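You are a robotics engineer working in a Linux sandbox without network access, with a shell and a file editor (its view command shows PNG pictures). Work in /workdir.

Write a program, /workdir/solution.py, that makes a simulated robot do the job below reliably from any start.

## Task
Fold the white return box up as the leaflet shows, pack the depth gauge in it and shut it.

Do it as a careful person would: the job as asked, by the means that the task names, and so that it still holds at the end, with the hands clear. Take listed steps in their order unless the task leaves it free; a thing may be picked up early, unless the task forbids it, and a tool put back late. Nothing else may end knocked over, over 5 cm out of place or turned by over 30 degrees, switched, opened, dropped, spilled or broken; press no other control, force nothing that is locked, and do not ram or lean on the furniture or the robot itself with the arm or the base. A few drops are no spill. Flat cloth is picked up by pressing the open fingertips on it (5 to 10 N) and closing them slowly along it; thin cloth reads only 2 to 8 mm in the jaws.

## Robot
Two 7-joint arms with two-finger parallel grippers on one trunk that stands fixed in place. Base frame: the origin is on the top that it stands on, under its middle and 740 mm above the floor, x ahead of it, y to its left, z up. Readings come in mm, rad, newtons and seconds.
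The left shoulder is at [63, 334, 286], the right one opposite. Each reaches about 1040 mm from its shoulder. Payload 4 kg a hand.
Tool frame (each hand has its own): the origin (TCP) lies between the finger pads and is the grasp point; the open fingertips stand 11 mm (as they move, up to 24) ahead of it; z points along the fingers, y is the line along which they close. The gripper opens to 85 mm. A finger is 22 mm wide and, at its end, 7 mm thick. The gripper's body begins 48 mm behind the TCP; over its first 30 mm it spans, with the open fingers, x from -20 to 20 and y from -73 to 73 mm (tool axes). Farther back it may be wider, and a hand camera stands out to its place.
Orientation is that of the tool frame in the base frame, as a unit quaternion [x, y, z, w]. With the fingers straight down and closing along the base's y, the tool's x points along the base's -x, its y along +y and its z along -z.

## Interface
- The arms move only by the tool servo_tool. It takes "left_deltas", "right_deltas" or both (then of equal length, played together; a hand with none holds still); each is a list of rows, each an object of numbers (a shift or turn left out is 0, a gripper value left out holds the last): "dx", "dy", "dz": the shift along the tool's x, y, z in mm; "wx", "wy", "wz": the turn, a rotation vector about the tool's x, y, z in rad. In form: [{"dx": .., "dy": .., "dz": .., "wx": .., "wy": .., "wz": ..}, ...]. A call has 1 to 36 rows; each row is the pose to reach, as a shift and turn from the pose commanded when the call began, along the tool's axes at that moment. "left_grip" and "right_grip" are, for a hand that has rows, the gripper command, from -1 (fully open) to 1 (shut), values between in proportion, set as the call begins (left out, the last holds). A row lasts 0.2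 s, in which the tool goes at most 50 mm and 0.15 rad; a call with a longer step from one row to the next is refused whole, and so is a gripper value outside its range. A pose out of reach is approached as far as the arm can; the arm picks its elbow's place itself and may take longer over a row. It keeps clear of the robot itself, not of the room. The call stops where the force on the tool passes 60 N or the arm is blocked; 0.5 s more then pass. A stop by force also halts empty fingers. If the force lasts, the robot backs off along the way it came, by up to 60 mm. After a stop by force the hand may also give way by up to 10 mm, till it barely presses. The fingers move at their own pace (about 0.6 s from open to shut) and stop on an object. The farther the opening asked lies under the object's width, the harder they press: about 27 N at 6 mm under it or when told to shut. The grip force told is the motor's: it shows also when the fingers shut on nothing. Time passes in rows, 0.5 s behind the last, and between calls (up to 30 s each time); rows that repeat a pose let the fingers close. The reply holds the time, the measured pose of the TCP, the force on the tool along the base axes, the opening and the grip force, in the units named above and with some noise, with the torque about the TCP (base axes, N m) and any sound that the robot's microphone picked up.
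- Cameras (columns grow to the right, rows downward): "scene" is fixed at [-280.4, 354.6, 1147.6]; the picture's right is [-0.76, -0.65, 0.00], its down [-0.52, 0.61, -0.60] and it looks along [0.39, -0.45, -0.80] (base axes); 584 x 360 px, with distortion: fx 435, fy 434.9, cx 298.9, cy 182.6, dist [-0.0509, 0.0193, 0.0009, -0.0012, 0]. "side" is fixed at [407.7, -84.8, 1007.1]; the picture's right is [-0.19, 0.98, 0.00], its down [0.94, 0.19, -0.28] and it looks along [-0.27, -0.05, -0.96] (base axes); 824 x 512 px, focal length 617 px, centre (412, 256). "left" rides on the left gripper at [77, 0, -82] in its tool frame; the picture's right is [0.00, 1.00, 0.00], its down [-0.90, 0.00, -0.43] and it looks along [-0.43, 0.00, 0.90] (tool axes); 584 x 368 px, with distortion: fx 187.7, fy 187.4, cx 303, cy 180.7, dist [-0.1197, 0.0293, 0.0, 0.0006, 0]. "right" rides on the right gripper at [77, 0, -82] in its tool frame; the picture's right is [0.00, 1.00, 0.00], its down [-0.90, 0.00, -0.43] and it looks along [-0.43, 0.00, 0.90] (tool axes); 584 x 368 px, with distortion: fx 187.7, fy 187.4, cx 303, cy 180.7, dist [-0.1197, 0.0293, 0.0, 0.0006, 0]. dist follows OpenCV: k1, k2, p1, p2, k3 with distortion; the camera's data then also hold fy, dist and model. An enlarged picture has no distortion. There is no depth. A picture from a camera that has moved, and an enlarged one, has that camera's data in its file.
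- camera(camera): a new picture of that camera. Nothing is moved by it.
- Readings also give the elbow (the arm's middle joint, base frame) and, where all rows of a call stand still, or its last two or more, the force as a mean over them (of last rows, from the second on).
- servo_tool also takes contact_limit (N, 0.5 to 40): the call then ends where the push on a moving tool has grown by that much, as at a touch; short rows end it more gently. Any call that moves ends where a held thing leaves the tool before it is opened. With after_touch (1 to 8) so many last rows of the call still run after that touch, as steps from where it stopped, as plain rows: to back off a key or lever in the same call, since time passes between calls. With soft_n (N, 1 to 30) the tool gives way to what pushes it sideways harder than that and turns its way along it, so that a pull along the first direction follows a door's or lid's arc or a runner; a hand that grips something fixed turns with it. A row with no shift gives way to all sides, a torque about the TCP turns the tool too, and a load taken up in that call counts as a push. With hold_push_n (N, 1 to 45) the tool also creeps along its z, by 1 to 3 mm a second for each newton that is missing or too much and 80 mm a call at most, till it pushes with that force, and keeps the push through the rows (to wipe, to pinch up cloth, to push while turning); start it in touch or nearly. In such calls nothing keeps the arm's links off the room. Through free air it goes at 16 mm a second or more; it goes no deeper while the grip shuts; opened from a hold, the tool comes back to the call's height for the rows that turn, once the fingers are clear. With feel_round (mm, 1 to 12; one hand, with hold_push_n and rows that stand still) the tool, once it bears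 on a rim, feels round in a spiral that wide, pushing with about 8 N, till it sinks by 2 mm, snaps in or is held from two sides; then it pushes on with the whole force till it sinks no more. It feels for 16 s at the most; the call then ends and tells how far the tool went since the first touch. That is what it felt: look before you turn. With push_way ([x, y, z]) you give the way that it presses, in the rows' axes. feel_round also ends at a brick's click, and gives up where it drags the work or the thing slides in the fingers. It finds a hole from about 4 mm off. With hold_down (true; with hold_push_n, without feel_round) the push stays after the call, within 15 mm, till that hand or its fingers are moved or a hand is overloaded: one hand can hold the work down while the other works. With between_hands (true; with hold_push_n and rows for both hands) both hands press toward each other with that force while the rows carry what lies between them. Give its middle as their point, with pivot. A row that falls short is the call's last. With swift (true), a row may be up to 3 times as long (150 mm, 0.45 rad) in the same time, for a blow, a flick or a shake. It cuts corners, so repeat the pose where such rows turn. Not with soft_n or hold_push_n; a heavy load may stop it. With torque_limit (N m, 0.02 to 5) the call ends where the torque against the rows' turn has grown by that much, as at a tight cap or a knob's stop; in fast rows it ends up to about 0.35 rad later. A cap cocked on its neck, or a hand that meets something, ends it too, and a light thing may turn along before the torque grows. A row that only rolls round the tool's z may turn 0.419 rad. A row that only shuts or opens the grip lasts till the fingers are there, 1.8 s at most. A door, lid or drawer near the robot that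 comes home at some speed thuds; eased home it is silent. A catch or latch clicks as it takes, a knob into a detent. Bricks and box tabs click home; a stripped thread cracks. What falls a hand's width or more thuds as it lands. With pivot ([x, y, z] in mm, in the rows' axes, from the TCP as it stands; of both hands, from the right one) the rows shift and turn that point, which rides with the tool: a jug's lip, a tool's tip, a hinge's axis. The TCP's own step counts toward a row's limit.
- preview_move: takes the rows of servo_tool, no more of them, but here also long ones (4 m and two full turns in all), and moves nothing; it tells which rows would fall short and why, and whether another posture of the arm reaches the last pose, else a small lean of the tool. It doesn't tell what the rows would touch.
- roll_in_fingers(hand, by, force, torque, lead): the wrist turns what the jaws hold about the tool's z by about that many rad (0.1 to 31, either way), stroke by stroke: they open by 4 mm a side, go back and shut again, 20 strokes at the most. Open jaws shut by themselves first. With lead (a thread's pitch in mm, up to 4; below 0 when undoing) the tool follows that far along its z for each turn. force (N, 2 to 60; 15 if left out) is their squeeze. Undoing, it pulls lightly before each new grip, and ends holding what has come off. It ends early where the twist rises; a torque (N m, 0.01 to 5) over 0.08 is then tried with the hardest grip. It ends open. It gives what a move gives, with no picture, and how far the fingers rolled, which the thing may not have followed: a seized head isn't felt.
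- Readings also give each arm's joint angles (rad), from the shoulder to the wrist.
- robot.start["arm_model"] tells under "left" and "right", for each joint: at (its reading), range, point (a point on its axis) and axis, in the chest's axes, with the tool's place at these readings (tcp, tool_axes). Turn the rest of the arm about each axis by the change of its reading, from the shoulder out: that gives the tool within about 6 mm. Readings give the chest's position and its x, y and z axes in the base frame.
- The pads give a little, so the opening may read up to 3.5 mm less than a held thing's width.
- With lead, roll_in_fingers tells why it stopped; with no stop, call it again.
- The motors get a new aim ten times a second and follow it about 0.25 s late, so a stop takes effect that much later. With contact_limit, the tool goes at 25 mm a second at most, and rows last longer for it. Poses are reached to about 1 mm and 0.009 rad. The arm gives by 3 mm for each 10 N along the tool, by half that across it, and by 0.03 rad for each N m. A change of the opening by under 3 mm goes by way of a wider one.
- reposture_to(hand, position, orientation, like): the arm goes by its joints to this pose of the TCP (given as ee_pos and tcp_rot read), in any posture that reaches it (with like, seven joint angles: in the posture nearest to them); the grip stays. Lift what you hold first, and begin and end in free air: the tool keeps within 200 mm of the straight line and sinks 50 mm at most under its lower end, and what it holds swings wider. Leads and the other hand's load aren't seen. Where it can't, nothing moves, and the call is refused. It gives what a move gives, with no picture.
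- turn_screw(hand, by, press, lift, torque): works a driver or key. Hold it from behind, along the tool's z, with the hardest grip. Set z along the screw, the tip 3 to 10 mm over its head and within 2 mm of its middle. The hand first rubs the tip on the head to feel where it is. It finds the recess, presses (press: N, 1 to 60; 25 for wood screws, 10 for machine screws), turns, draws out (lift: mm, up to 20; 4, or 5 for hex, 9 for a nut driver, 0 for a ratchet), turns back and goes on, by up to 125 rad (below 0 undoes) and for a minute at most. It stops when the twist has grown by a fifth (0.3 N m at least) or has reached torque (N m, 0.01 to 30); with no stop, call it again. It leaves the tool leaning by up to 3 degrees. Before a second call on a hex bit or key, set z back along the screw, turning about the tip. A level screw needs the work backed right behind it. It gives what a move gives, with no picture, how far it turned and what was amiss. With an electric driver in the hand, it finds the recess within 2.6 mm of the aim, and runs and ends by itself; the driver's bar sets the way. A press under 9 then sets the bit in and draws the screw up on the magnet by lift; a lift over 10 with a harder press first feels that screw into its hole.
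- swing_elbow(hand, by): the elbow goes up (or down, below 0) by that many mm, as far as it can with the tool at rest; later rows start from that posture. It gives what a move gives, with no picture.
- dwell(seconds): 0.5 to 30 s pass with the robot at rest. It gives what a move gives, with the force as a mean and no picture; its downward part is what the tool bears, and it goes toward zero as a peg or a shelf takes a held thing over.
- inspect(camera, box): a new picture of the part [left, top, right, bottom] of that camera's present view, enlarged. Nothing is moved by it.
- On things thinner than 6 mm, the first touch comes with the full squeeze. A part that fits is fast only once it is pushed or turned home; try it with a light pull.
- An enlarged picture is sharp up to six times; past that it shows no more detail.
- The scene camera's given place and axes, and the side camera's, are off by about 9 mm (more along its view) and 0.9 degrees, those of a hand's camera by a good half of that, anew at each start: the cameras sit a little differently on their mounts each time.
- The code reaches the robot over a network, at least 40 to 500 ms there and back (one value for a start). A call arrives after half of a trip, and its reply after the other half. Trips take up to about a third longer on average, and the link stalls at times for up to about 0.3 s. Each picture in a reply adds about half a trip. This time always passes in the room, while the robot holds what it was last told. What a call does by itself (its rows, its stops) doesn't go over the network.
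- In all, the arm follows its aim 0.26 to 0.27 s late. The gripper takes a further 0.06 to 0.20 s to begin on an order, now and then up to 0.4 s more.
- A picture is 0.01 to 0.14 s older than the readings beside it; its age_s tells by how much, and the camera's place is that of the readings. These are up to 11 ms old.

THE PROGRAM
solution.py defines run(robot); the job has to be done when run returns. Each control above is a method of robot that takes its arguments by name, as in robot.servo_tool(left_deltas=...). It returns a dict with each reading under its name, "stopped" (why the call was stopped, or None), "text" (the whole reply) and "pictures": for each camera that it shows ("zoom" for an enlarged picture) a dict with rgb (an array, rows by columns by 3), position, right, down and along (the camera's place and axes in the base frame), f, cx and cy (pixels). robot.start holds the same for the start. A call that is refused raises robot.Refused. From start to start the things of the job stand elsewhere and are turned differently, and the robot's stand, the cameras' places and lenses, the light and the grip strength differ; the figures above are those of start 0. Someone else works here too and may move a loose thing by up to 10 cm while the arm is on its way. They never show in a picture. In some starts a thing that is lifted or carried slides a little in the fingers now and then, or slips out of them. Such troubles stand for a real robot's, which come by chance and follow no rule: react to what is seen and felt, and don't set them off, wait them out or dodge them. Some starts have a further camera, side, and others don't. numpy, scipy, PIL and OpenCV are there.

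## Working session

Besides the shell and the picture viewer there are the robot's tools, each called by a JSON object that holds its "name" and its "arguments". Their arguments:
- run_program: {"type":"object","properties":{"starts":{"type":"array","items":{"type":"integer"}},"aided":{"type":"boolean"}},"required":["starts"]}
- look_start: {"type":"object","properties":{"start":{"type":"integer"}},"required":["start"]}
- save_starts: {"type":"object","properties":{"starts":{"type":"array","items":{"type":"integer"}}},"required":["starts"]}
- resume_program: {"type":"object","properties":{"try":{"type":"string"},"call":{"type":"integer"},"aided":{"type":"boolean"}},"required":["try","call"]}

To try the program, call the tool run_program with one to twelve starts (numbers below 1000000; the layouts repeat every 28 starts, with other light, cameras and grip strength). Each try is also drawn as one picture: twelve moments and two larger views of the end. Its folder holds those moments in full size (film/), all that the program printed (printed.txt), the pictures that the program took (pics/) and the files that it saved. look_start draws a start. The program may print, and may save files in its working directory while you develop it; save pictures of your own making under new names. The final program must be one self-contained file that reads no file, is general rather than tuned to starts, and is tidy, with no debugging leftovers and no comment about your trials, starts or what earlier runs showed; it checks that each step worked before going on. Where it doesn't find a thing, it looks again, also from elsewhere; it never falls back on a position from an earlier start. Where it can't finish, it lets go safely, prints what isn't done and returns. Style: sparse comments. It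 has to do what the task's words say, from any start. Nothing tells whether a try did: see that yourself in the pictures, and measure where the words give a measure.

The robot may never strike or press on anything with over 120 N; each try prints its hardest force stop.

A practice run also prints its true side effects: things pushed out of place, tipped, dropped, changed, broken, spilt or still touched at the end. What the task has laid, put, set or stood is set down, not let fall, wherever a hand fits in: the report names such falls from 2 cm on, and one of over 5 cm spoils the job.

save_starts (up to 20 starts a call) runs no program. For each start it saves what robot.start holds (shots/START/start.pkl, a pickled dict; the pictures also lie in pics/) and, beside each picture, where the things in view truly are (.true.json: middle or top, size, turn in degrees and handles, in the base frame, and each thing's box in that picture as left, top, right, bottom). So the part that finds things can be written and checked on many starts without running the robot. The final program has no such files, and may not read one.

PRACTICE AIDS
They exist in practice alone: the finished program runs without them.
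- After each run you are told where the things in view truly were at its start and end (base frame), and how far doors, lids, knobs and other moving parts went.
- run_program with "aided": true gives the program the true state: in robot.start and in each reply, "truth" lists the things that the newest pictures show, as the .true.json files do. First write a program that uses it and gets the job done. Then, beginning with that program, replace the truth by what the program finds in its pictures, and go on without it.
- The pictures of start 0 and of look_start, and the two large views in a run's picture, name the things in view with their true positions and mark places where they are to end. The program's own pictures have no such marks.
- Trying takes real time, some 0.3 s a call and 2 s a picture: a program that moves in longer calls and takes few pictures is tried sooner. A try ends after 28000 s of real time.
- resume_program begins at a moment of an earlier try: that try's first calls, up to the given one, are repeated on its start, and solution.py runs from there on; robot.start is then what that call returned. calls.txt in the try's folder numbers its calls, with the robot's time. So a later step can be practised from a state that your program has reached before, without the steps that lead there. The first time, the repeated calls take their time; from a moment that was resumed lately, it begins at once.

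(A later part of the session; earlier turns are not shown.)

```bash
cd /workdir && cat src/f_job.py src/z_debug.py
```

```text
# ---------------------------------------------------------------- the job

class Job:
    def __init__(self, robot):
        self.robot, self.arms = robot, Arms(robot)
        self.eyes = Eyes(self.arms)
        self.card = self.eyes.card
        self.place = self.gauge = self.planner = self.views = None
        self.folds, self.packed, self.calibrated = {}, False, False

    # ---- moving in the box frame

    def at(self, pose):
        return place_pose(self.place, pose)

    def local(self, h):
        return box_pose(self.place, self.arms.aim[h])

    def angle(self, hinge):
        return self.folds.get(hinge, 0)

    def rim(self):
        return self.card.outline(self.place, self.folds)

    def push(self, h):
        return rot_z(self.place[2]).T @ self.arms.force(h)

    def go(self, h, poses, opening=None, **options):
        self.go_both({h: poses}, grip=None if opening is None else {h: opening}, **options)

    def go_both(self, paths, **options):
        self.arms.move({h: [*map(self.at, poses)] for h, poses in paths.items()}, **options)

    def lower(self, h, pose):
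        """Come down on the pose from above, slowly at the end."""
        start, near = self.local(h), raised(pose, 30)
        self.go(h, [above(pose, max(start[0][2], near[0][2])), near])
        self.go(h, [pose], step=8, hold=2)
        self.arms.settle(h)

    def press(self, h, pose, force):
        self.lower(h, raised(pose, 9))
        self.go(h, [raised(pose, -6)], step=4, hold=2)
        push = self.push(h)
        if push[2] < 2:
            raise Setback('the hand found nothing to press on')
        self.go(h, [(raised(pose, -6)[0] + 0.35 * (push - vec(0, 0, force)), pose[1])], step=4, hold=2)

    def travel(self, goals, grip=None, then=None):
        arms = self.arms
        arms.opening.update(grip or {})
        for attempt in range(3):
            try:
                for leg in self.planner.routes(goals, then or {}):
                    arms.move(leg, hold=2)
                    arms.settle(*leg)
                    for h in leg:
                        arms.lift_elbow(h)
            except Setback:
                for h in HANDS:
                    arms.lift_elbow(h)
            twisted = attempt < 2 and any(norm(arms.drift(h)) > 140 for h in HANDS)
            there = all(norm(arms.aim[h][0] - p) + 100 * norm(rot_log(arms.aim[h][1].T @ R)) < 25 for h, (p, R) in goals.items())
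            clear = attempt or all(arms.apart({h: stacked(poses), OTHER[h]: arms.aim[OTHER[h]]}).min() > 0 for h, poses in (then or {}).items())
            if there and clear and not twisted:
                return
            if attempt or twisted:
                self.home()
        raise Setback('the hands could not get there')

    def home(self):
        """Bring both arms up to their plain postures."""
        arms = self.arms
        for z, reach in ((315, 900), (380, 480)):
            ups = {}
            for h, (p, R) in arms.aim.items():
                S = arms.shoulder[h]
                ups[h] = [(vec(*(S + (p - S) * min(1, reach / norm((p - S)[:2])))[:2], max(z, p[2])), R)]
            with suppress(Setback):
                arms.move(ups)
        for h in 2 * sorted(HANDS, key=lambda h: -OUTWARD[h] * arms.aim[h][0][1]):
            spot = vec(410, 220 * OUTWARD[h], 390)
            with suppress(Setback):
                if norm(arms.aim[h][0] - spot) > 10:
                    arms.straighten(h, (spot, tool(0)))

    def rise(self):
        """Low hands go up together, so that they cannot hook on each other."""
        for _ in range(3):
            low = {h: pose for h, pose in self.arms.aim.items() if pose[0][2] < HOVER - 30}
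            if not low:
                return
            lift = HOVER - min(p[2] for p, _ in low.values())
            with suppress(Setback):
                self.arms.move({h: [raised(pose, lift)] for h, pose in low.items()}, step=30, hold=2)
                self.arms.settle(*low)

    # ---- looking

    def survey(self):
        """Raise the hands, then find the table, the blank and the gauge."""
        arms, views = self.arms, []
        self.home()
        for x, heading in ((410, 0), (290, -90), (350, 70), (330, -40)):
            arms.move({h: arms.swing(h, arms.aim[h], (vec(x, 220 * k, 390), tool(heading * k)), 8) for h, k in OUTWARD.items()}, hold=2)
            arms.settle(*HANDS)
            views += [self.eyes.look(h) for h in HANDS]
            if len(views) < 4:
                continue
            everything = views + [self.eyes.look('scene')]
            place, score = self.eyes.search(views, vec(350, 0, 0), {}, 450, range(0, 360, 5), cell=6)
            self.gauge, likeness = find_gauge(everything, (300, 0), 760, 4, range(0, 360, 12))
            if score > 0.3 and likeness > 0.65:
                self.place = self.eyes.refine(views, place, {}, learn=True).place
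                covered = np.r_[self.card.shadow(self.place, {}), ground(self.gauge, (48, 48), 8).reshape(-1, 3)]
                self.planner = Planner(arms, self.card, Table(everything, covered, arms.feet))
                return
        raise GiveUp('the blank and the gauge were not both found')

    def viewpoints(self, h, target, z=HOVER):
        """Poses above the target with room for the hand, in the order of their roll."""
        out = bearing(target[:2] - self.arms.shoulder[h][:2])
        poses = [(vec(*target[:2], z), tool(out + roll)) for roll in range(-140, 141, 20)]
        return [p for p in poses if self.planner.room(h, p) > 5]

    def calibrate(self):
        """Views of the flat blank with the wrists rolled far round tell how the cameras sit on the hands."""
        views = []
        for h in HANDS:
            poses = self.viewpoints(h, self.at((vec(0, 30, 0), np.eye(3)))[0])
            for k in sorted({0, len(poses) // 2, len(poses) - 1}) if poses else ():
                self.travel({h: poses[k]}, {h: 85})
                views.append(self.eyes.look(h))
        if self.eyes.bare(views, self.place, self.folds) < 0.06:
            self.place = self.eyes.refine(views, self.place, self.folds, learn=True).place
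            self.calibrated = True

    def sight(self, usual, finished, half, turns):
        """Fit the box to new pictures from both hands, if it shows clearly in them."""
        self.views = [self.eyes.look(h) for h in HANDS]
        fit = self.eyes.locate(self.views, self.place, self.folds, usual, finished, half, turns)
        clear = fit.count >= 40 and fit.share > 0.18 and self.eyes.bare(self.views, fit.place, fit.folds) < 0.1
        if clear:
            self.place, self.folds = fit.place, fit.folds
        return clear

    def glance(self):
        """Follow small shifts of the box while the hands are at it."""
        if not self.sight({}, True, 40, range(-15, 16, 3)) and self.eyes.bare(self.views, self.place, self.folds) > 0.15:
            raise Setback('the box is not where it was')

    def look(self, usual=None, finished=True):
        """Find the box and the gauge again, and measure the hinges whose usual angles are given."""
        nearer = sorted(HANDS, key=lambda h: norm(self.arms.shoulder[h][:2] - self.place[:2]))
        for retry in range(5):
            poses = self.viewpoints(nearer[retry % 2], self.place, 300) if retry > 1 else []
            if poses:
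                self.travel({nearer[retry % 2]: poses[len(poses) * (retry - 1) // 4]})
            if self.sight(usual or {}, finished, *((250, range(-180, 180, 4)) if retry else (130, range(-42, 43, 3)))):
                break
        else:
            raise GiveUp('the box was lost from sight')
        if not self.packed:
            self.spot_gauge(self.views, 180)

    # ---- the gauge

    def gauge_near(self, points, gap):
        return not self.packed and norm(points[..., :2] - self.gauge[:2]).min() < 53 + gap

    def spot_gauge(self, views, half):
        gauge, likeness = find_gauge(views, self.gauge, half, 3 if half < 250 else 4, range(0, 360, 10))
        if likeness > 0.7:
            self.gauge = gauge
        return likeness > 0.7

    def pick_gauge(self, h, place, lean):
        """Come down over the gauge in stages, looking at each, and grip it by its long sides; gives the grasp's place."""
        arms = self.arms
        for z, half in ((HOVER, 200), (110, 80)):
            arms.move({h: [gauge_pose(place, z, lean)]}, hold=2)
            arms.settle(h)
            view, before = self.eyes.look(h), self.gauge
            rough, likeness = find_gauge([view], before, half, 3, range(0, 360, 10))
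            if likeness < 0.6:
                self.rise()
                self.seek_gauge()
                raise Setback('the gauge was not where it had been')
            self.gauge = find_gauge([view], rough, 76, 1, rough[2] + np.arange(-8, 9, 2))[0]
            shift = vec(*(self.gauge - before)[:2], wrap(self.gauge[2] - before[2]))
            if norm(shift[:2]) > 30 or abs(shift[2]) > 20:
                raise Setback('the gauge has been moved')
            place = place + shift
        grasp = gauge_pose(place, GRASP_Z, lean)
        arms.move({h: [raised(grasp, 30)]}, step=15, hold=1)
        arms.move({h: [grasp]}, step=5, hold=1, contact_limit=8)
        arms.move({h: [grasp]}, grip={h: 42}, hold=4)
        return place

    def carry_gauge(self, ends, boxed=False):
        """Take the gauge to one of the ends; where that fails, it is set down at the last clear spot on the way."""
        arms, box = self.arms, self.place
        h, lean, track = self.planner.carry(self.gauge, self.rim(), ends)
        pose = lambda row, z=None: gauge_pose(row, z or row[3], lean)
        self.travel({h: pose(track[0], HOVER)}, {h: 80}, then={h: [*map(pose, track), pose(track[-1], HOVER)]})
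        track[0, :3] = self.pick_gauge(h, track[0, :3], lean)
        twist = self.gauge[2] - track[0, 2]
        clear = [k for k, row in enumerate(track[:-1]) if not k or row[3] == CARRY_Z and self.planner.table.inside(row) > 50]
        stops = sorted({*clear[::10], clear[-1], len(track) - 1})

        def bear(poses, step):
            if not self.holds_gauge(h):
                raise Setback('the gauge is not in the fingers')
            try:
                arms.move({h: poses}, step=step, turn=.1, hold=2, laden=True)
            finally:
                self.gauge = vec(*arms.aim[h][0][:2], twist + bearing(arms.aim[h][1][:, 0]))

        back, rest_z = [], GRASP_Z
        try:
            bear([pose(track[0])], 10)
            for a, b in zip(stops, stops[1:]):
                back = track[a:b + 1]
                if boxed and b == stops[-1]:
                    self.glance()
                    end = self.at(box_pose(box, pose(track[b])))[0]
                    track[a:, :3] += np.linspace(0, 3, b + 1 - a).clip(0, 1)[:, None] * vec(*(end - track[b, :3])[:2], wrap(self.place[2] - box[2]))
                bear([*map(pose, track[a + 1:b + 1])], 25)
            back, rest_z = [], GRASP_Z + CARD * boxed
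        finally:
            with suppress(Setback):
                if len(back):
                    back = back[norm(back[:, :2] - self.gauge[:2]).argmin()::-1]
                    bear([*map(pose, back)], 25)
            self.set_down(h, rest_z + abs(lean) / 7)

    def holds_gauge(self, h):
        return abs(self.arms.gap(h) - GAUGE[1]) < 6

    def set_down(self, h, z):
        """Open the hand, having lowered what it still holds until that touches."""
        arms = self.arms
        if self.holds_gauge(h):
            with suppress(Setback):
                arms.move({h: [raised(arms.aim[h], z - arms.aim[h][0][2])]}, step=4, hold=1, contact_limit=8)
        arms.move({h: [arms.aim[h]]}, grip={h: 66}, hold=3)
        self.rise()

    def seek_gauge(self):
        for h, shift in itertools.product(HANDS, (0, 1, 2)):
            poses = self.viewpoints(h, self.gauge + (self.place - self.gauge) * shift / 2, 300)
            if poses:
                self.travel({h: poses[len(poses) * (shift + 1) // 4]}, {h: 85})
                if self.spot_gauge([self.eyes.look(h)], 500):
                    return
        raise GiveUp('the gauge was lost from sight')

    # ---- the box

    def slide(self, places):
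        """Move the box one straight stretch along these places."""
        h, handle, line = self.planner.hop(self.place, self.folds, places)
        opening = 36 if walls(self.folds) else 85
        before, change, swept = self.place, line[-1] - line[0], [place_pose(p, handle) for p in line]
        self.travel({h: above(self.at(handle), HOVER)}, {h: opening}, then={h: swept + [above(swept[-1], HOVER)]})
        self.look()
        if norm(self.place - before) > 20 or self.gauge_near(place_points(line, self.card.outline(vec(0, 0, 0), self.folds)), 0):
            return
        try:
            if walls(self.folds):
                self.lower(h, handle)
                self.go(h, [handle], 0, hold=3)
            else:
                self.press(h, handle, 18)
            held, line = self.local(h), self.place + np.linspace(0, 1, 16)[:, None] * change
            self.arms.move({h: [place_pose(p, held) for p in line[1:]]}, step=16, turn=.1, hold=2)
            self.place = line[-1]
        finally:
            self.arms.move({h: [self.arms.aim[h]]}, grip={h: opening}, hold=2)
            self.rise()
        self.look()

    def arrange(self, steps):
        """Get the box to where both hands can do the first step, with the gauge out of the way."""
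        step, goal, hops = steps[0], None, 0
        for _ in range(16):
            if goal is None:
                step.adapt(self)
            room, choice = self.planner.step_room(self.place[None], step)
            h, stance = step.choices[choice[0]]
            there = goal is not None and norm(wrap(self.planner.grid[goal] - self.place) * (1, 1, 3)) < 8
            stay = room[0] > (12 if hops else 4) or there or hops > 3 and room[0] > 0 or not step.movable
            if stay:
                places = self.place[None]
            else:
                goal = goal or self.planner.goal(self.place, steps)
                places = np.r_[[self.place], self.planner.box_course(self.place, self.folds, goal)]
            needed = np.r_[self.card.outline(vec(0, 0, 0), self.folds), [p for p, _ in stance.work + stance.hold]]
            if not (stay and isinstance(step, Pack)) and self.gauge_near(place_points(places, needed), 25):
                self.carry_gauge(self.planner.parking(self.gauge, places))
                self.look()
                goal = None if isinstance(step, Pack) else goal
            elif not stay:
                self.slide(places[1:])
                hops += 1
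            elif not self.calibrated and not any(self.folds.values()):
                self.calibrate()
                self.look()
            else:
                return h, stance
        raise Setback('the box could not be brought to a good place')

    def prepare(self, steps):
        """Bring the hands over the box and hold it down; gives the working hand and its way to work."""
        step = steps[0]
        h, stance = self.arrange(steps)
        g = OTHER[h]
        if stance.hold:
            before = self.place
            self.travel({h: above(self.at(stance.work[0]), HOVER), g: above(self.at(stance.hold[0]), HOVER)}, {h: step.opening, g: 0})
            self.look()
            if norm(wrap(self.place - before)) > 12:
                raise Setback('the box has been moved')
        if step.force:
            self.press(g, stance.hold[0], step.force)
            self.glance()
        return h, stance.way

    def reorder(self, steps):
        """Of a left step and its right twin, take first the one that suits the box's place."""
        if len(steps) > 1 and steps[0].name.replace('left', 'right') == steps[1].name:
            left, right = (self.planner.step_room(self.place[None], step)[0][0] for step in steps[:2])
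            if left < min(right, 12):
                before, steps[:2] = steps[0].before, steps[1::-1]
                chain(steps, before)

    def do(self, steps):
        step = steps[0]
        for _ in range(6):
            begun = finished = False
            try:
                h, way = self.prepare(steps)
                begun = True
                step.act(self, h, way)
                finished = True
            except Setback as why:
                print(f'{step.name}: {why}')
            self.let_go()
            if begun:
                self.folds.update({hinge: step.before.get(hinge, 0) for hinge in step.usual})
            self.look(step.usual if begun else None, finished)
            if begun and step.done(self):
                return
        raise GiveUp(f'{step.name} did not work')

    def let_go(self):
        for h in HANDS:
            if 2 < self.arms.gap(h) < 30:
                self.arms.move({h: [self.arms.aim[h]]}, grip={h: 36}, hold=3)
        self.rise()


def run(robot):
    job, steps = Job(robot), leaflet()
    try:
        job.survey()
        while steps:
            job.reorder(steps)
            job.do(steps)
            steps.pop(0)
        print('The box is folded, packed and shut.')
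    except (GiveUp, Setback, robot.Refused) as why:
        job.let_go()
        print(f'Stopped: {why}. Not done: {", ".join(step.name for step in steps)}.')


# ---- development only
import time, pickle, traceback
np.set_printoptions(precision=1, suppress=True, linewidth=220)
NAMES = {'front wall': 'front', 'wall top': 'top', 'inner wall': 'inner', 'back wall': 'back', 'lid flap': 'flap', 'left lid wing': 'left wing', 'right lid wing': 'right wing'}
TRUTH, LOG, COUNT, MOVES, CALL0 = {}, [], [0], [], 0
short = lambda n: ''.join(w[0] for w in n.split()) if ' ' in n else n[:3]
STEPS = leaflet()
I = lambda v: ','.join('%.0f' % x for x in v)
def _wrap(cls, name):
    def deco(f):
        old = getattr(cls, name); setattr(cls, name, lambda self, *a, **k: f(old, self, *a, **k))
    return deco
@_wrap(Arms, 'note')
def _(old, self, r):
    t = r.get('truth')
    for x in (t['things'] if isinstance(t, dict) else t or []):
        n = x['name'].replace('white return box', '').strip(); TRUTH[NAMES.get(n, n)] = dict(x, t=self.state['time'])
    MOVES.append(dict({k: v for k, v in r.items() if k not in ('pictures', 'truth', 'text')}, by=[f.name for f in traceback.extract_stack()[:-1] if f.name not in ('_', '<lambda>', 'move', 'go', 'go_both')][-4:]))
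    if r.get('heard'): print('   heard', r['heard'])
    if r.get('stopped'): print('   stop', r['stopped'][11:90].split('; the comm')[0], *[I(vec(*r[h + '_contact_force'])) for h in HANDS], *MOVES[-1]['by'][-2:])
    if 'out of reach' in r.get('text', ''): print('   REACH', [l[:260] for l in r['text'].split('\n') if 'out of reach' in l])
    return old(self, r)
@_wrap(Eyes, 'look')
def _(old, self, h):
    v = old(self, h); COUNT[0] += 1; v.index = COUNT[0]; return v
def true_state():
    if '' not in TRUTH: return None, {}
    return vec(*TRUTH['']['centre'][:2], TRUTH['']['yaw']), {k: v['now'] for k, v in TRUTH.items() if 'now' in v}
@_wrap(Job, 'sight')
def _(old, self, usual, finished, half, turns):
    before = self.place.copy(), dict(self.folds); near = half < 100
    ok = old(self, usual, finished, half, turns); tp, tf = true_state(); views = self.views
    LOG.append(dict(views=[(v.index, v.hand) for v in views], before=before, usual=usual, finished=finished, half=half, turns=turns, near=near, ok=ok, place=self.place, folds=dict(self.folds), truth=(tp, tf), gauge=TRUTH.get('depth gauge'),
                    mount=dict(self.eyes.mount), certainty=self.eyes.certainty, brown=dict(self.eyes.brown), time=self.arms.state['time'], poses={h: self.arms.pose(h) for h in HANDS}, gaps={h: self.arms.gap(h) for h in HANDS}))
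    pickle.dump(LOG, open('log.pkl', 'wb')); pickle.dump(MOVES, open('moves.pkl', 'wb'))
    if tp is None:
        if usual or not ok: print('  L%d' % (len(LOG) - 1), '' if ok else 'FAILED', *['%s %.0f' % (short(n), self.angle(n)) for n in usual if usual[n] > 0])
        return ok
    e = wrap(self.place - tp); bad = ['%s %.0f/%.0f' % (short(n), self.angle(n), a) for n, a in tf.items() if abs(self.angle(n) - a) > 14 or usual.get(n, 0) > 0]
    if usual or not ok or abs(e).max() > 2.2 or bad: print('  L%d%s' % (len(LOG) - 1, 'n' * near), '' if ok else 'FAILED', e if abs(e).max() > 1.5 else '', *bad, 'tilt %d' % TRUTH['']['tilt'] if TRUTH['']['tilt'] else '')
    if CHEAT:
        self.folds.update({n: a for n, a in tf.items() if abs(self.angle(n) - a) > 6})
        if abs(e).max() > 2.5: self.place = tp
        return True
    return ok
@_wrap(Job, 'arrange')
def _(old, self, steps):
    h, st = old(self, steps); r, k = self.planner.step_room(self.place[None], steps[0])
    print('%d %s t%.0f %s %s%d r%.0f' % (len(STEPS) - len(steps), steps[0].name.upper().replace('CREASE OF THE ', ''), self.arms.state['time'], I(self.place), h[0], k[0], r[0])); return h, st
@_wrap(Job, 'slide')
def _(old, self, course):
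    a = self.place; old(self, course); SLID.append(1); print('  >', I(self.place), 'off', I(wrap(self.place - HOP[0][-1])) if norm(wrap(self.place - HOP[0][-1])) > 6 else '')
    if len(SLID) > 32: raise GiveUp('dev abort')
SLID, HOP = [], [0]
@_wrap(Planner, 'hop')
def _(old, self, *a):
    r = old(self, *a); HOP[0] = r[2]; return r
@_wrap(Job, 'carry_gauge')
def _(old, self, e, **k):
    a = self.gauge; old(self, e, **k); print('  gauge', I(a), '->', I(self.gauge))
@_wrap(Job, 'calibrate')
def _(old, self):
    old(self)
    if not self.calibrated: print('  not calibrated')
@_wrap(Job, 'prepare')
def _(old, self, steps):
    TRIES.append(steps[0].name)
    if TRIES.count(steps[0].name) > 4 or len(TRIES) - len(set(TRIES)) > 8 or self.arms.state['time'] > 2000: raise GiveUp('dev abort')
    return old(self, steps)
TRIES = []
@_wrap(Arms, 'lift_elbow')
def _(old, self, h):
    d = lambda: norm(self.balls(h, *self.pose(h))[0][12] - self.state[h + '_elbow'])
    a, t = d(), self.state['time']; old(self, h)
    if d() > 45: print('   elbow', h[0], '%.0f -> %.0f %.1fs' % (a, d(), self.state['time'] - t))
    ELB.append((a, d(), self.state['time'] - t))
ELB = []
@_wrap(Job, 'do')
def _(old, self, steps):
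    pickle.dump(dict(LOG[-1] if LOG else {}, table=self.planner.table.__dict__, gauge_place=self.gauge, call=CALL0 + len(MOVES), place=self.place, folds=self.folds, start={k: self.robot.start[k] for k in ('arm_model', 'chest position')}), open('state_%02d.pkl' % (len(STEPS) - len(steps)), 'wb'))
    old(self, steps)
ORIGIN = [None]
@_wrap(Job, 'go_both')
def _(old, self, *a, **k):
    try: old(self, *a, **k)
    finally:
        if TRUTH and TRIES and TRIES[-1] in ('wings', 'flap and lid', 'inner wall') and 'lower' not in [f.name for f in traceback.extract_stack()] and 'press' not in [f.name for f in traceback.extract_stack()]:
            self.arms.note(self.robot.camera(camera='scene')); COUNT[0] += 1
            tp, tf = true_state(); out = []
            for g in HANDS:
                p, R = box_pose(tp, self.arms.pose(g)); out.append('%s %s o%.0f F %s' % (g[0], I(p + R[:, 2] * finger_reach(self.arms.gap(g))), self.arms.gap(g), I(self.push(g))))
            print(TRIES[-1][:5], len(TRIES), 'p%d' % COUNT[0], *out, '|', I(box_pose(self.place, (tp * vec(1, 1, 0), np.eye(3)))[0][:2]), I([wrap(tp[2] - self.place[2])]), *['%s %.0f' % (short(n), tf[n]) for n in (('front', 'top', 'inner', 'left front ear', 'right front ear') if TRIES[-1] == 'inner wall' else ('back', 'lid', 'flap', 'left wing', 'right wing')) + ('left side', 'right side')], file=open('probe.txt', 'a'))
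_run = run
def run(robot):
    t = time.time(); TuckWings.squeeze = int(abs(robot.start['left_ee_pos'][0]) * 10) % 2 == 1; print('squeeze', TuckWings.squeeze)
    try: _run(robot)
    except Exception: print(traceback.format_exc()[-900:])
    pickle.dump(MOVES, open('moves.pkl', 'wb'))
    e = np.array([x for x in ELB if x[2] > 0] or [(0, 0, 0)]); print('real %.0f cpu %.0f elbows %d' % (time.time() - t, time.process_time(), len(e)), e.mean(0))
CHEAT = True
```

```bash
cd /workdir && cat mk.sh; tail -2 solution.py; cat src/a_base.py src/b_card.py
```

```text
cd /workdir; cat src/[a-f]_*.py src/z_debug.py > solution.py; echo "CHEAT = ${1:-False}" >> solution.py; python3 -c "import solution"; date
CHEAT = True
CHEAT = False
"""Fold the white return box, pack the depth gauge in it and shut it.

Lengths are mm, angles degrees, forces N. The box frame has its origin under the middle of the
floor panel, X toward the right side and Y toward the lid.
"""
import itertools
import re
from contextlib import suppress

import cv2
import numpy as np
from scipy import ndimage
from scipy.spatial.transform import Rotation

HANDS = ('left', 'right')
OTHER = {'left': 'right', 'right': 'left'}
OUTWARD = {'left': 1, 'right': -1}


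class Setback(Exception):
    """A step did not work and may be tried again."""


class GiveUp(Exception):
    """The job cannot be finished."""


# ---------------------------------------------------------------- geometry

def vec(*v):
    return np.array(v, float)


def norm(v):
    return np.sqrt(np.einsum('...i,...i->...', v, v))


def unit(v):
    return v / np.maximum(norm(v), 1e-9)[..., None]


def cs(deg):
    return np.cos(np.radians(deg)), np.sin(np.radians(deg))


def wrap(deg):
    return (deg + 180) % 360 - 180


def bearing(v):
    return np.degrees(np.arctan2(v[..., 1], v[..., 0]))


def rot(v):
    return Rotation.from_rotvec(v).as_matrix()


def rot_log(R):
    return Rotation.from_matrix(R).as_rotvec()


def rot_z(deg):
    c, s = cs(np.asarray(deg, float))
    o = np.zeros_like(c)
    return np.stack([c, -s, o, s, c, o, o, o, o + 1], -1).reshape(c.shape + (3, 3))


def tool(heading, lean=(0, 0)):
    """Fingers down, the camera toward heading, the hand leaning toward +x and +y by lean."""
    z = unit(vec(-np.tan(np.radians(lean[0])), -np.tan(np.radians(lean[1])), -1))
    x = vec(*cs(heading), 0)
    x = unit(x - z * (x @ z))
    return np.stack([x, np.cross(z, x), z], 1)


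def finger_reach(opening):
    return 24.1 - 55 * (1 - np.sqrt(1 - ((opening / 2 - 5) / 57.15) ** 2))


def tip_at(point, R, offset=(0, 0, 24)):
    """The tool pose that puts the given point of the fingers on point."""
    return np.asarray(point, float) - R @ vec(*offset), R


def finger(point, heading, lean=(0, 0)):
    return tip_at(point, tool(heading, lean))


def raised(pose, dz):
    return pose[0] + vec(0, 0, dz), pose[1]


def above(pose, z):
    return raised(pose, max(0, z - pose[0][2]))


def stacked(poses):
    return np.array([p for p, _ in poses]), np.array([R for _, R in poses])


def place_points(place, points):
    return points @ np.swapaxes(rot_z(place[..., 2]), -1, -2) + (place * vec(1, 1, 0))[..., None, :]


def place_pose(place, pose):
    """A pose in the box frame, seen from the base; place is (x, y, yaw), or an array of them."""
    B = rot_z(place[..., 2])
    return B @ pose[0] + place * vec(1, 1, 0), B @ pose[1]


def box_pose(place, pose):
    B = rot_z(place[2]).T
    return B @ (pose[0] - place * vec(1, 1, 0)), B @ pose[1]


# ---------------------------------------------------------------- arms

UPPER_ARM, FOREARM, WRIST = 420.8, 314.3, 309.5
HAND_BALLS = vec((0, 0, 5, 20), (0, 42, -45, 30), (0, -42, -45, 30), (0, 0, -100, 45), (77, 0, -90, 33),
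                 (-55, 0, -115, 28), (0, 0, -170, 45), (0, 0, -240, 45), (0, 0, -WRIST, 52))
ELBOW_PLAY = vec(*[0] * 9, 5, 12, 20, 25, 20, 12, 5, 0)
FOOT, MAST = 47, 22
FOOT_HEIGHTS = vec(110, 340, 340)


class Arms:
    def __init__(self, robot):
        self.robot = robot
        self.state = robot.start
        chest = vec(*robot.start['chest position'])
        self.shoulder = {}
        for h in HANDS:
            points = robot.start['arm_model'][h]['point']
            self.shoulder[h] = chest + vec(*points[0][:2], points[1][2])
        self.feet = vec((0, 0), *(s[:2] for s in self.shoulder.values()))
        self.aim = {h: self.pose(h) for h in HANDS}
        self.opening = {h: 85 for h in HANDS}
        self.barred = {h: [] for h in HANDS}
        self.heard = ''

    def note(self, reply):
        if 'left_ee_pos' in reply:
            self.state = reply
        return reply

    def pose(self, h):
        return vec(*self.state[h + '_ee_pos']), Rotation.from_quat(self.state[h + '_tcp_rot']).as_matrix()

    def force(self, h):
        return vec(*self.state.get(h + '_mean force', self.state[h + '_contact_force']))

    def gap(self, h):
        return self.state[h + '_opening']

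    def dwell(self, seconds):
        self.note(self.robot.dwell(seconds=seconds))

    def deltas(self, h, poses):
        p0, R0 = self.aim[h]
        return [dict(zip(('dx', 'dy', 'dz', 'wx', 'wy', 'wz'), map(float, (*R0.T @ (p - p0), *rot_log(R0.T @ R)))))
                for p, R in poses]

    def move(self, paths, step=45, turn=0.14, hold=0, grip=None, laden=False, **options):
        """Play the hands' lists of poses together; raises Setback where they are stopped or fall short."""
        count = max(map(len, paths.values()))
        paths = {h: [self.aim[h]] + p + p[-1:] * (count - len(p)) for h, p in paths.items()}
        rows = {h: [] for h in paths}
        for i in range(count):
            legs = {h: (p[i + 1][0] - p[i][0], rot_log(p[i][1].T @ p[i + 1][1])) for h, p in paths.items()}
            n = int(np.ceil(max(max(norm(d) / step, norm(w) / turn, 1e-3) for d, w in legs.values())))
            for h, (d, w) in legs.items():
                rows[h] += [(paths[h][i][0] + d * k / n, paths[h][i][1] @ rot(w * k / n)) for k in range(1, n + 1)]
        for h in rows:
            rows[h] += rows[h][-1:] * hold
        self.opening.update(grip or {})
        total = len(next(iter(rows.values())))
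        for part in np.array_split(np.arange(total), -(-total // 36)):
            args = dict(options)
            for h in rows:
                args[h + '_deltas'] = self.deltas(h, [rows[h][k] for k in part])
                args[h + '_grip'] = float(np.clip(1 - self.opening[h] / 42.5, -1, 1))
            reply = self.note(self.robot.servo_tool(**args))
            self.heard += reply.get('heard') or ''
            self.aim.update({h: rows[h][part[-1]] for h in rows})
            if reply['stopped'] or 'out of reach' in reply['text']:
                wanted, rest = dict(self.aim), re.search(r'row (\d+).*left the tool', reply['stopped'] or '')
                self.settle(*HANDS)
                for h in re.findall(r'(left|right) hand out of reach', reply['text']):
                    self.barred[h].append(self.balls(h, *self.aim[h])[0][:9, :2])
                if laden or not rest:
                    raise Setback(reply['stopped'] or 'a pose was out of reach')
                # Card that slips from between the fingers ends a call too, and relaxes both arms.
                rest = {h: rows[h][part[0] + int(rest[1]):] or rows[h][-1:] for h in rows}
                return self.move({h: rest.get(h, [wanted[h]]) for h in HANDS}, step, turn, 2, **options)

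    def settle(self, *hands):
        """In free air, take the measured pose as the commanded one."""
        for h in hands:
            self.aim[h] = self.pose(h)

    def balls(self, h, p, R):
        """Spheres (centres, radii) that cover the hand and the arm, with the elbow up."""
        hand = p[..., None, :] + HAND_BALLS[:, :3] @ np.swapaxes(R, -1, -2)
        S, wrist = self.shoulder[h], hand[..., -1, :]
        span = np.clip(norm(wrist - S), 150, 730)[..., None]
        u = unit(wrist - S)
        along = (UPPER_ARM ** 2 - FOREARM ** 2 + span ** 2) / (2 * span)
        elbow = S + u * along + unit(vec(0, 0, 1) - u * u[..., 2:]) * np.sqrt(np.maximum(UPPER_ARM ** 2 - along ** 2, 0))
        links = [wrist + (elbow - wrist) * t for t in (.25, .5, .75, 1)] + [elbow + (S - elbow) * t for t in (.25, .5, .75, 1)]
        return np.concatenate([hand, np.stack(links, -2)], -2), np.r_[HAND_BALLS[:, 3], [50] * 8]

    def drift(self, h):
        return self.balls(h, *self.pose(h))[0][12] - self.state[h + '_elbow']

    def lift_elbow(self, h):
        """The elbow drifts aside as the arm works; put it back on top."""
        drift = self.drift(h)
        if norm(drift) > 45 and drift[2] > 2:
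            with suppress(self.robot.Refused):
                self.note(self.robot.swing_elbow(hand=h, by=float(drift[2] + 3)))
            self.settle(h)

    def roll(self, h, p, R):
        """The camera's heading round the tool, counted from the way the arm reaches out."""
        x, z = R[..., 0], R[..., 2]
        level = x - (z - vec(0, 0, 1)) * x[..., 2:] / (z[..., 2:] - 1)
        return wrap(bearing(level) - bearing(p - z * WRIST - self.shoulder[h]))

    def ease(self, h, p, R, centres, radii):
        """How far (about mm) a pose is from the arm's limits and the robot's own feet."""
        wrist, elbow = centres[..., 8, :], centres[..., 12, :]
        span = norm(wrist - self.shoulder[h])
        bend = np.degrees(np.arccos(np.clip(np.sum(unit(wrist - elbow) * R[..., 2], -1), -1, 1)))
        beside = norm(centres[..., :13, None, :2] - self.feet) - [0, *(25 * (g != h) for g in HANDS)]
        feet = np.maximum(beside - FOOT, centres[..., :13, None, 2] - FOOT_HEIGHTS).min(-1)
        pillars = np.minimum(feet, beside[..., 0] - MAST) - radii[:13] - 8
        return np.min([span - 252, 710 - span, 2.5 * (113 - bend), 1.5 * (172 - abs(self.roll(h, p, R))), pillars.min(-1)], 0)

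    def apart(self, poses, skip=0):
        """The clearance between the two arms; skip leaves out so many spheres of both hands."""
        (a, ra), (b, rb) = (self.balls(h, *poses[h]) for h in HANDS)
        gaps = norm(a[..., :, None, :] - b[..., None, :, :]) - (ra + ELBOW_PLAY)[:, None] - rb - ELBOW_PLAY
        gaps[..., :skip, :skip] = 1e3
        return gaps.min((-1, -2))

    def swing(self, h, start, goal, count, bulge=0):
        """Poses along an arc round the shoulder that never rolls the wrist through its stop."""
        S, ends = self.shoulder[h], []
        for p, R in (start, goal):
            lean = np.cross(vec(0, 0, -1), R[:, 2])
            lean = unit(lean) * np.arcsin(min(1, norm(lean)))
            heading = bearing(rot(-lean) @ R[:, 0])
            out = bearing(p - R[:, 2] * WRIST - S)
            ends.append(vec(norm((p - S)[:2]), bearing(p - S), p[2], *lean[:2], out + wrap(heading - out)))
        poses = []
        for t in np.linspace(0, 1, count + 1)[1:]:
            r, a, z, lx, ly, heading = ends[0] + (ends[1] - ends[0]) * t
            poses.append((vec(*(S[:2] + (r + bulge * np.sin(np.pi * t)) * vec(*cs(a))), z), rot(vec(lx, ly, 0)) @ tool(heading)))
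        return poses

    def straighten(self, h, pose):
        """Take the pose in the plain posture with the elbow up."""
        side = -OUTWARD[h]
        out, roll = np.radians(bearing(pose[0] - self.shoulder[h])), np.radians(self.roll(h, *pose))
        try:
            self.note(self.robot.reposture_to(hand=h, position=pose[0].tolist(), like=[side * out, .2, 0, 1.5, 0, 1.4, side * roll],
                                              orientation=Rotation.from_matrix(pose[1]).as_quat().tolist()))
        except self.robot.Refused:
            self.move({h: self.swing(h, self.aim[h], pose, 8)}, hold=2)
        self.settle(h)


# ---------------------------------------------------------------- the card

CARD = 3.0
HALF_X, HALF_Y, WALL = 81.5, 61.5, 39.0
EAR_Y, TOP_Y, INNER_Y, INNER_END = 58.2, 100.5, 107.4, 145.5
LID_Y, FLAP_Y, WING_X, WING = 101.0, 213.7, 77.2, 30.5
BACK = LID_Y - HALF_Y
SIDES = {-1: 'left', 1: 'right'}
GAUGE = vec(92, 52, 19)
SQUARE = 96  # no hinge stays bent farther than this


def panels():
    """name: (parent, outline when flat); the first edge of an outline is its hinge."""
    def across(*half):
        return [(-half[0][0], half[0][1]), *half, *[(-x, y) for x, y in half[:0:-1]]]

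    table = {
        'floor': (None, across((HALF_X, -HALF_Y), (HALF_X, HALF_Y))),
        'front': ('floor', across((HALF_X, -HALF_Y), (HALF_X, -TOP_Y))),
        'top': ('front', across((79.5, -TOP_Y), (79.5, -INNER_Y))),
        'inner': ('top', across((79.5, -INNER_Y), (76, -INNER_END))),
        'back': ('floor', across((HALF_X, HALF_Y), (HALF_X, LID_Y))),
        'lid': ('back', across((WING_X, LID_Y), (WING_X, FLAP_Y))),
        'flap': ('lid', across((72.5, FLAP_Y), (61, 244.7))),
    }
    right = {
        'side': ('floor', [(HALF_X, -EAR_Y), (HALF_X, EAR_Y), (120.5, EAR_Y), (120.5, -EAR_Y)]),
        'front ear': ('side', [(84, -EAR_Y), (119, -EAR_Y), (119, -89), (108.7, -108.8), (84, -108.8)]),
        'back ear': ('side', [(84, EAR_Y), (119, EAR_Y), (119, 85), (108.7, 105.3), (84, 105.3)]),
        'wing': ('lid', [(WING_X, 107), (WING_X, 208), (107.7, 196.3), (107.7, 142.5), (100.5, 125), (88, 112)]),
    }
    for sx, side in SIDES.items():
        for name, (parent, outline) in right.items():
            table[f'{side} {name}'] = (f'{side} side' if parent == 'side' else parent, [(sx * x, y) for x, y in outline])
    return {name: (parent, vec(*outline)) for name, (parent, outline) in table.items()}


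class Card:
    """The blank as hinged slabs, with points along their rims to match with pictures."""

    def __init__(self):
        self.panels = panels()
        self.names = list(self.panels)
        self.slabs, self.axes, rim = [], [], []
        for i, (name, (parent, outline)) in enumerate(self.panels.items()):
            ends = np.roll(outline, -1, 0)
            ways = unit(ends - outline)
            out = ways[:, ::-1] * vec(1, -1)
            out *= np.sign(np.sum(out * (outline - outline.mean(0)), 1))[:, None]
            hinges = [o[:2] for n, (p, o) in self.panels.items() if p == name or (n == name and parent)]
            folded = [any(abs((h - a) @ o).max() < 0.1 for h in hinges) for a, o in zip(outline, out)]
            self.slabs.append((np.r_[np.c_[out, np.zeros(len(out))], [(0, 0, 1), (0, 0, -1)]],
                               np.r_[np.sum(out * outline, 1), CARD, 0], np.r_[folded, 1, 1]))
            self.axes.append(np.cross(vec(*-out[0], 0), vec(0, 0, 1)))
            for a, b, way in zip(outline, ends, ways):
                count = int(norm(b - a) / 6)
                rim += [(i, *(a + (b - a) * (k + .5) / count), z, *way, 0) for k in range(count) for z in (0, CARD)]
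        rim = vec(*rim)
        self.owner, self.rim, self.ways = rim[:, 0].astype(int), rim[:, 1:4], rim[:, 4:]

    def hanging_on(self, hinge):
        return [self.names.index(hinge)] + [i for n, (parent, _) in self.panels.items() if parent == hinge for i in self.hanging_on(n)]

    def frames(self, place, folds):
        """Each panel's turn and shift from the flat blank to the base frame."""
        done = {None: (rot_z(place[2]), vec(*place[:2], 0))}
        for (name, (parent, outline)), axis in zip(self.panels.items(), self.axes):
            R, t = done[parent]
            Q, hinge = rot(axis * np.radians(folds.get(name, 0))), vec(*outline[0], CARD / 2)
            done[name] = R @ Q, t + R @ (hinge - Q @ hinge)
        return np.array([done[n][0] for n in self.names]), np.array([done[n][1] for n in self.names])

    def rim_points(self, frames, pick):
        R, t = (f[self.owner[pick]] for f in frames)
        return np.einsum('nij,nj->ni', R, self.rim[pick]) + t, np.einsum('nij,nj->ni', R, self.ways[pick])

    def outline(self, place, folds):
        return self.rim_points(self.frames(place, folds), slice(None, None, 10))[0]

    def shadow(self, place, folds):
        """Points on the table under the card."""
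        patch = ground(place, (280, 280), 8)
        return patch[np.isfinite(self.cast(self.frames(place, folds), vec(*place[:2], 5000), patch)[0])]

    def cast(self, frames, eye, targets):
        """Along rays from the eye: the share of the way to the first panel, and whether it is white there."""
        rays = np.ascontiguousarray((targets - eye).reshape(-1, 3).T, 'f4')
        depth, white = np.full(rays.shape[1], np.inf), np.zeros(rays.shape[1])
        for (normals, offsets, colour), R, t in zip(self.slabs, *frames):
            normals = normals @ R.T
            rate = normals.astype('f4') @ rays
            reach = (offsets + normals @ (t - eye)).astype('f4')[:, None] / np.where(rate == 0, 1e-9, rate)
            entries = np.where(rate < 0, reach, -np.inf)
            entry = entries.max(0)
            hit = (entry < np.where(rate >= 0, reach, np.inf).min(0)) & (entry > 0) & (entry < depth)
            depth[hit], white[hit] = entry[hit], colour[entries[:, hit].argmax(0)]
        return depth.reshape(targets.shape[:-1]), white.reshape(targets.shape[:-1])
```

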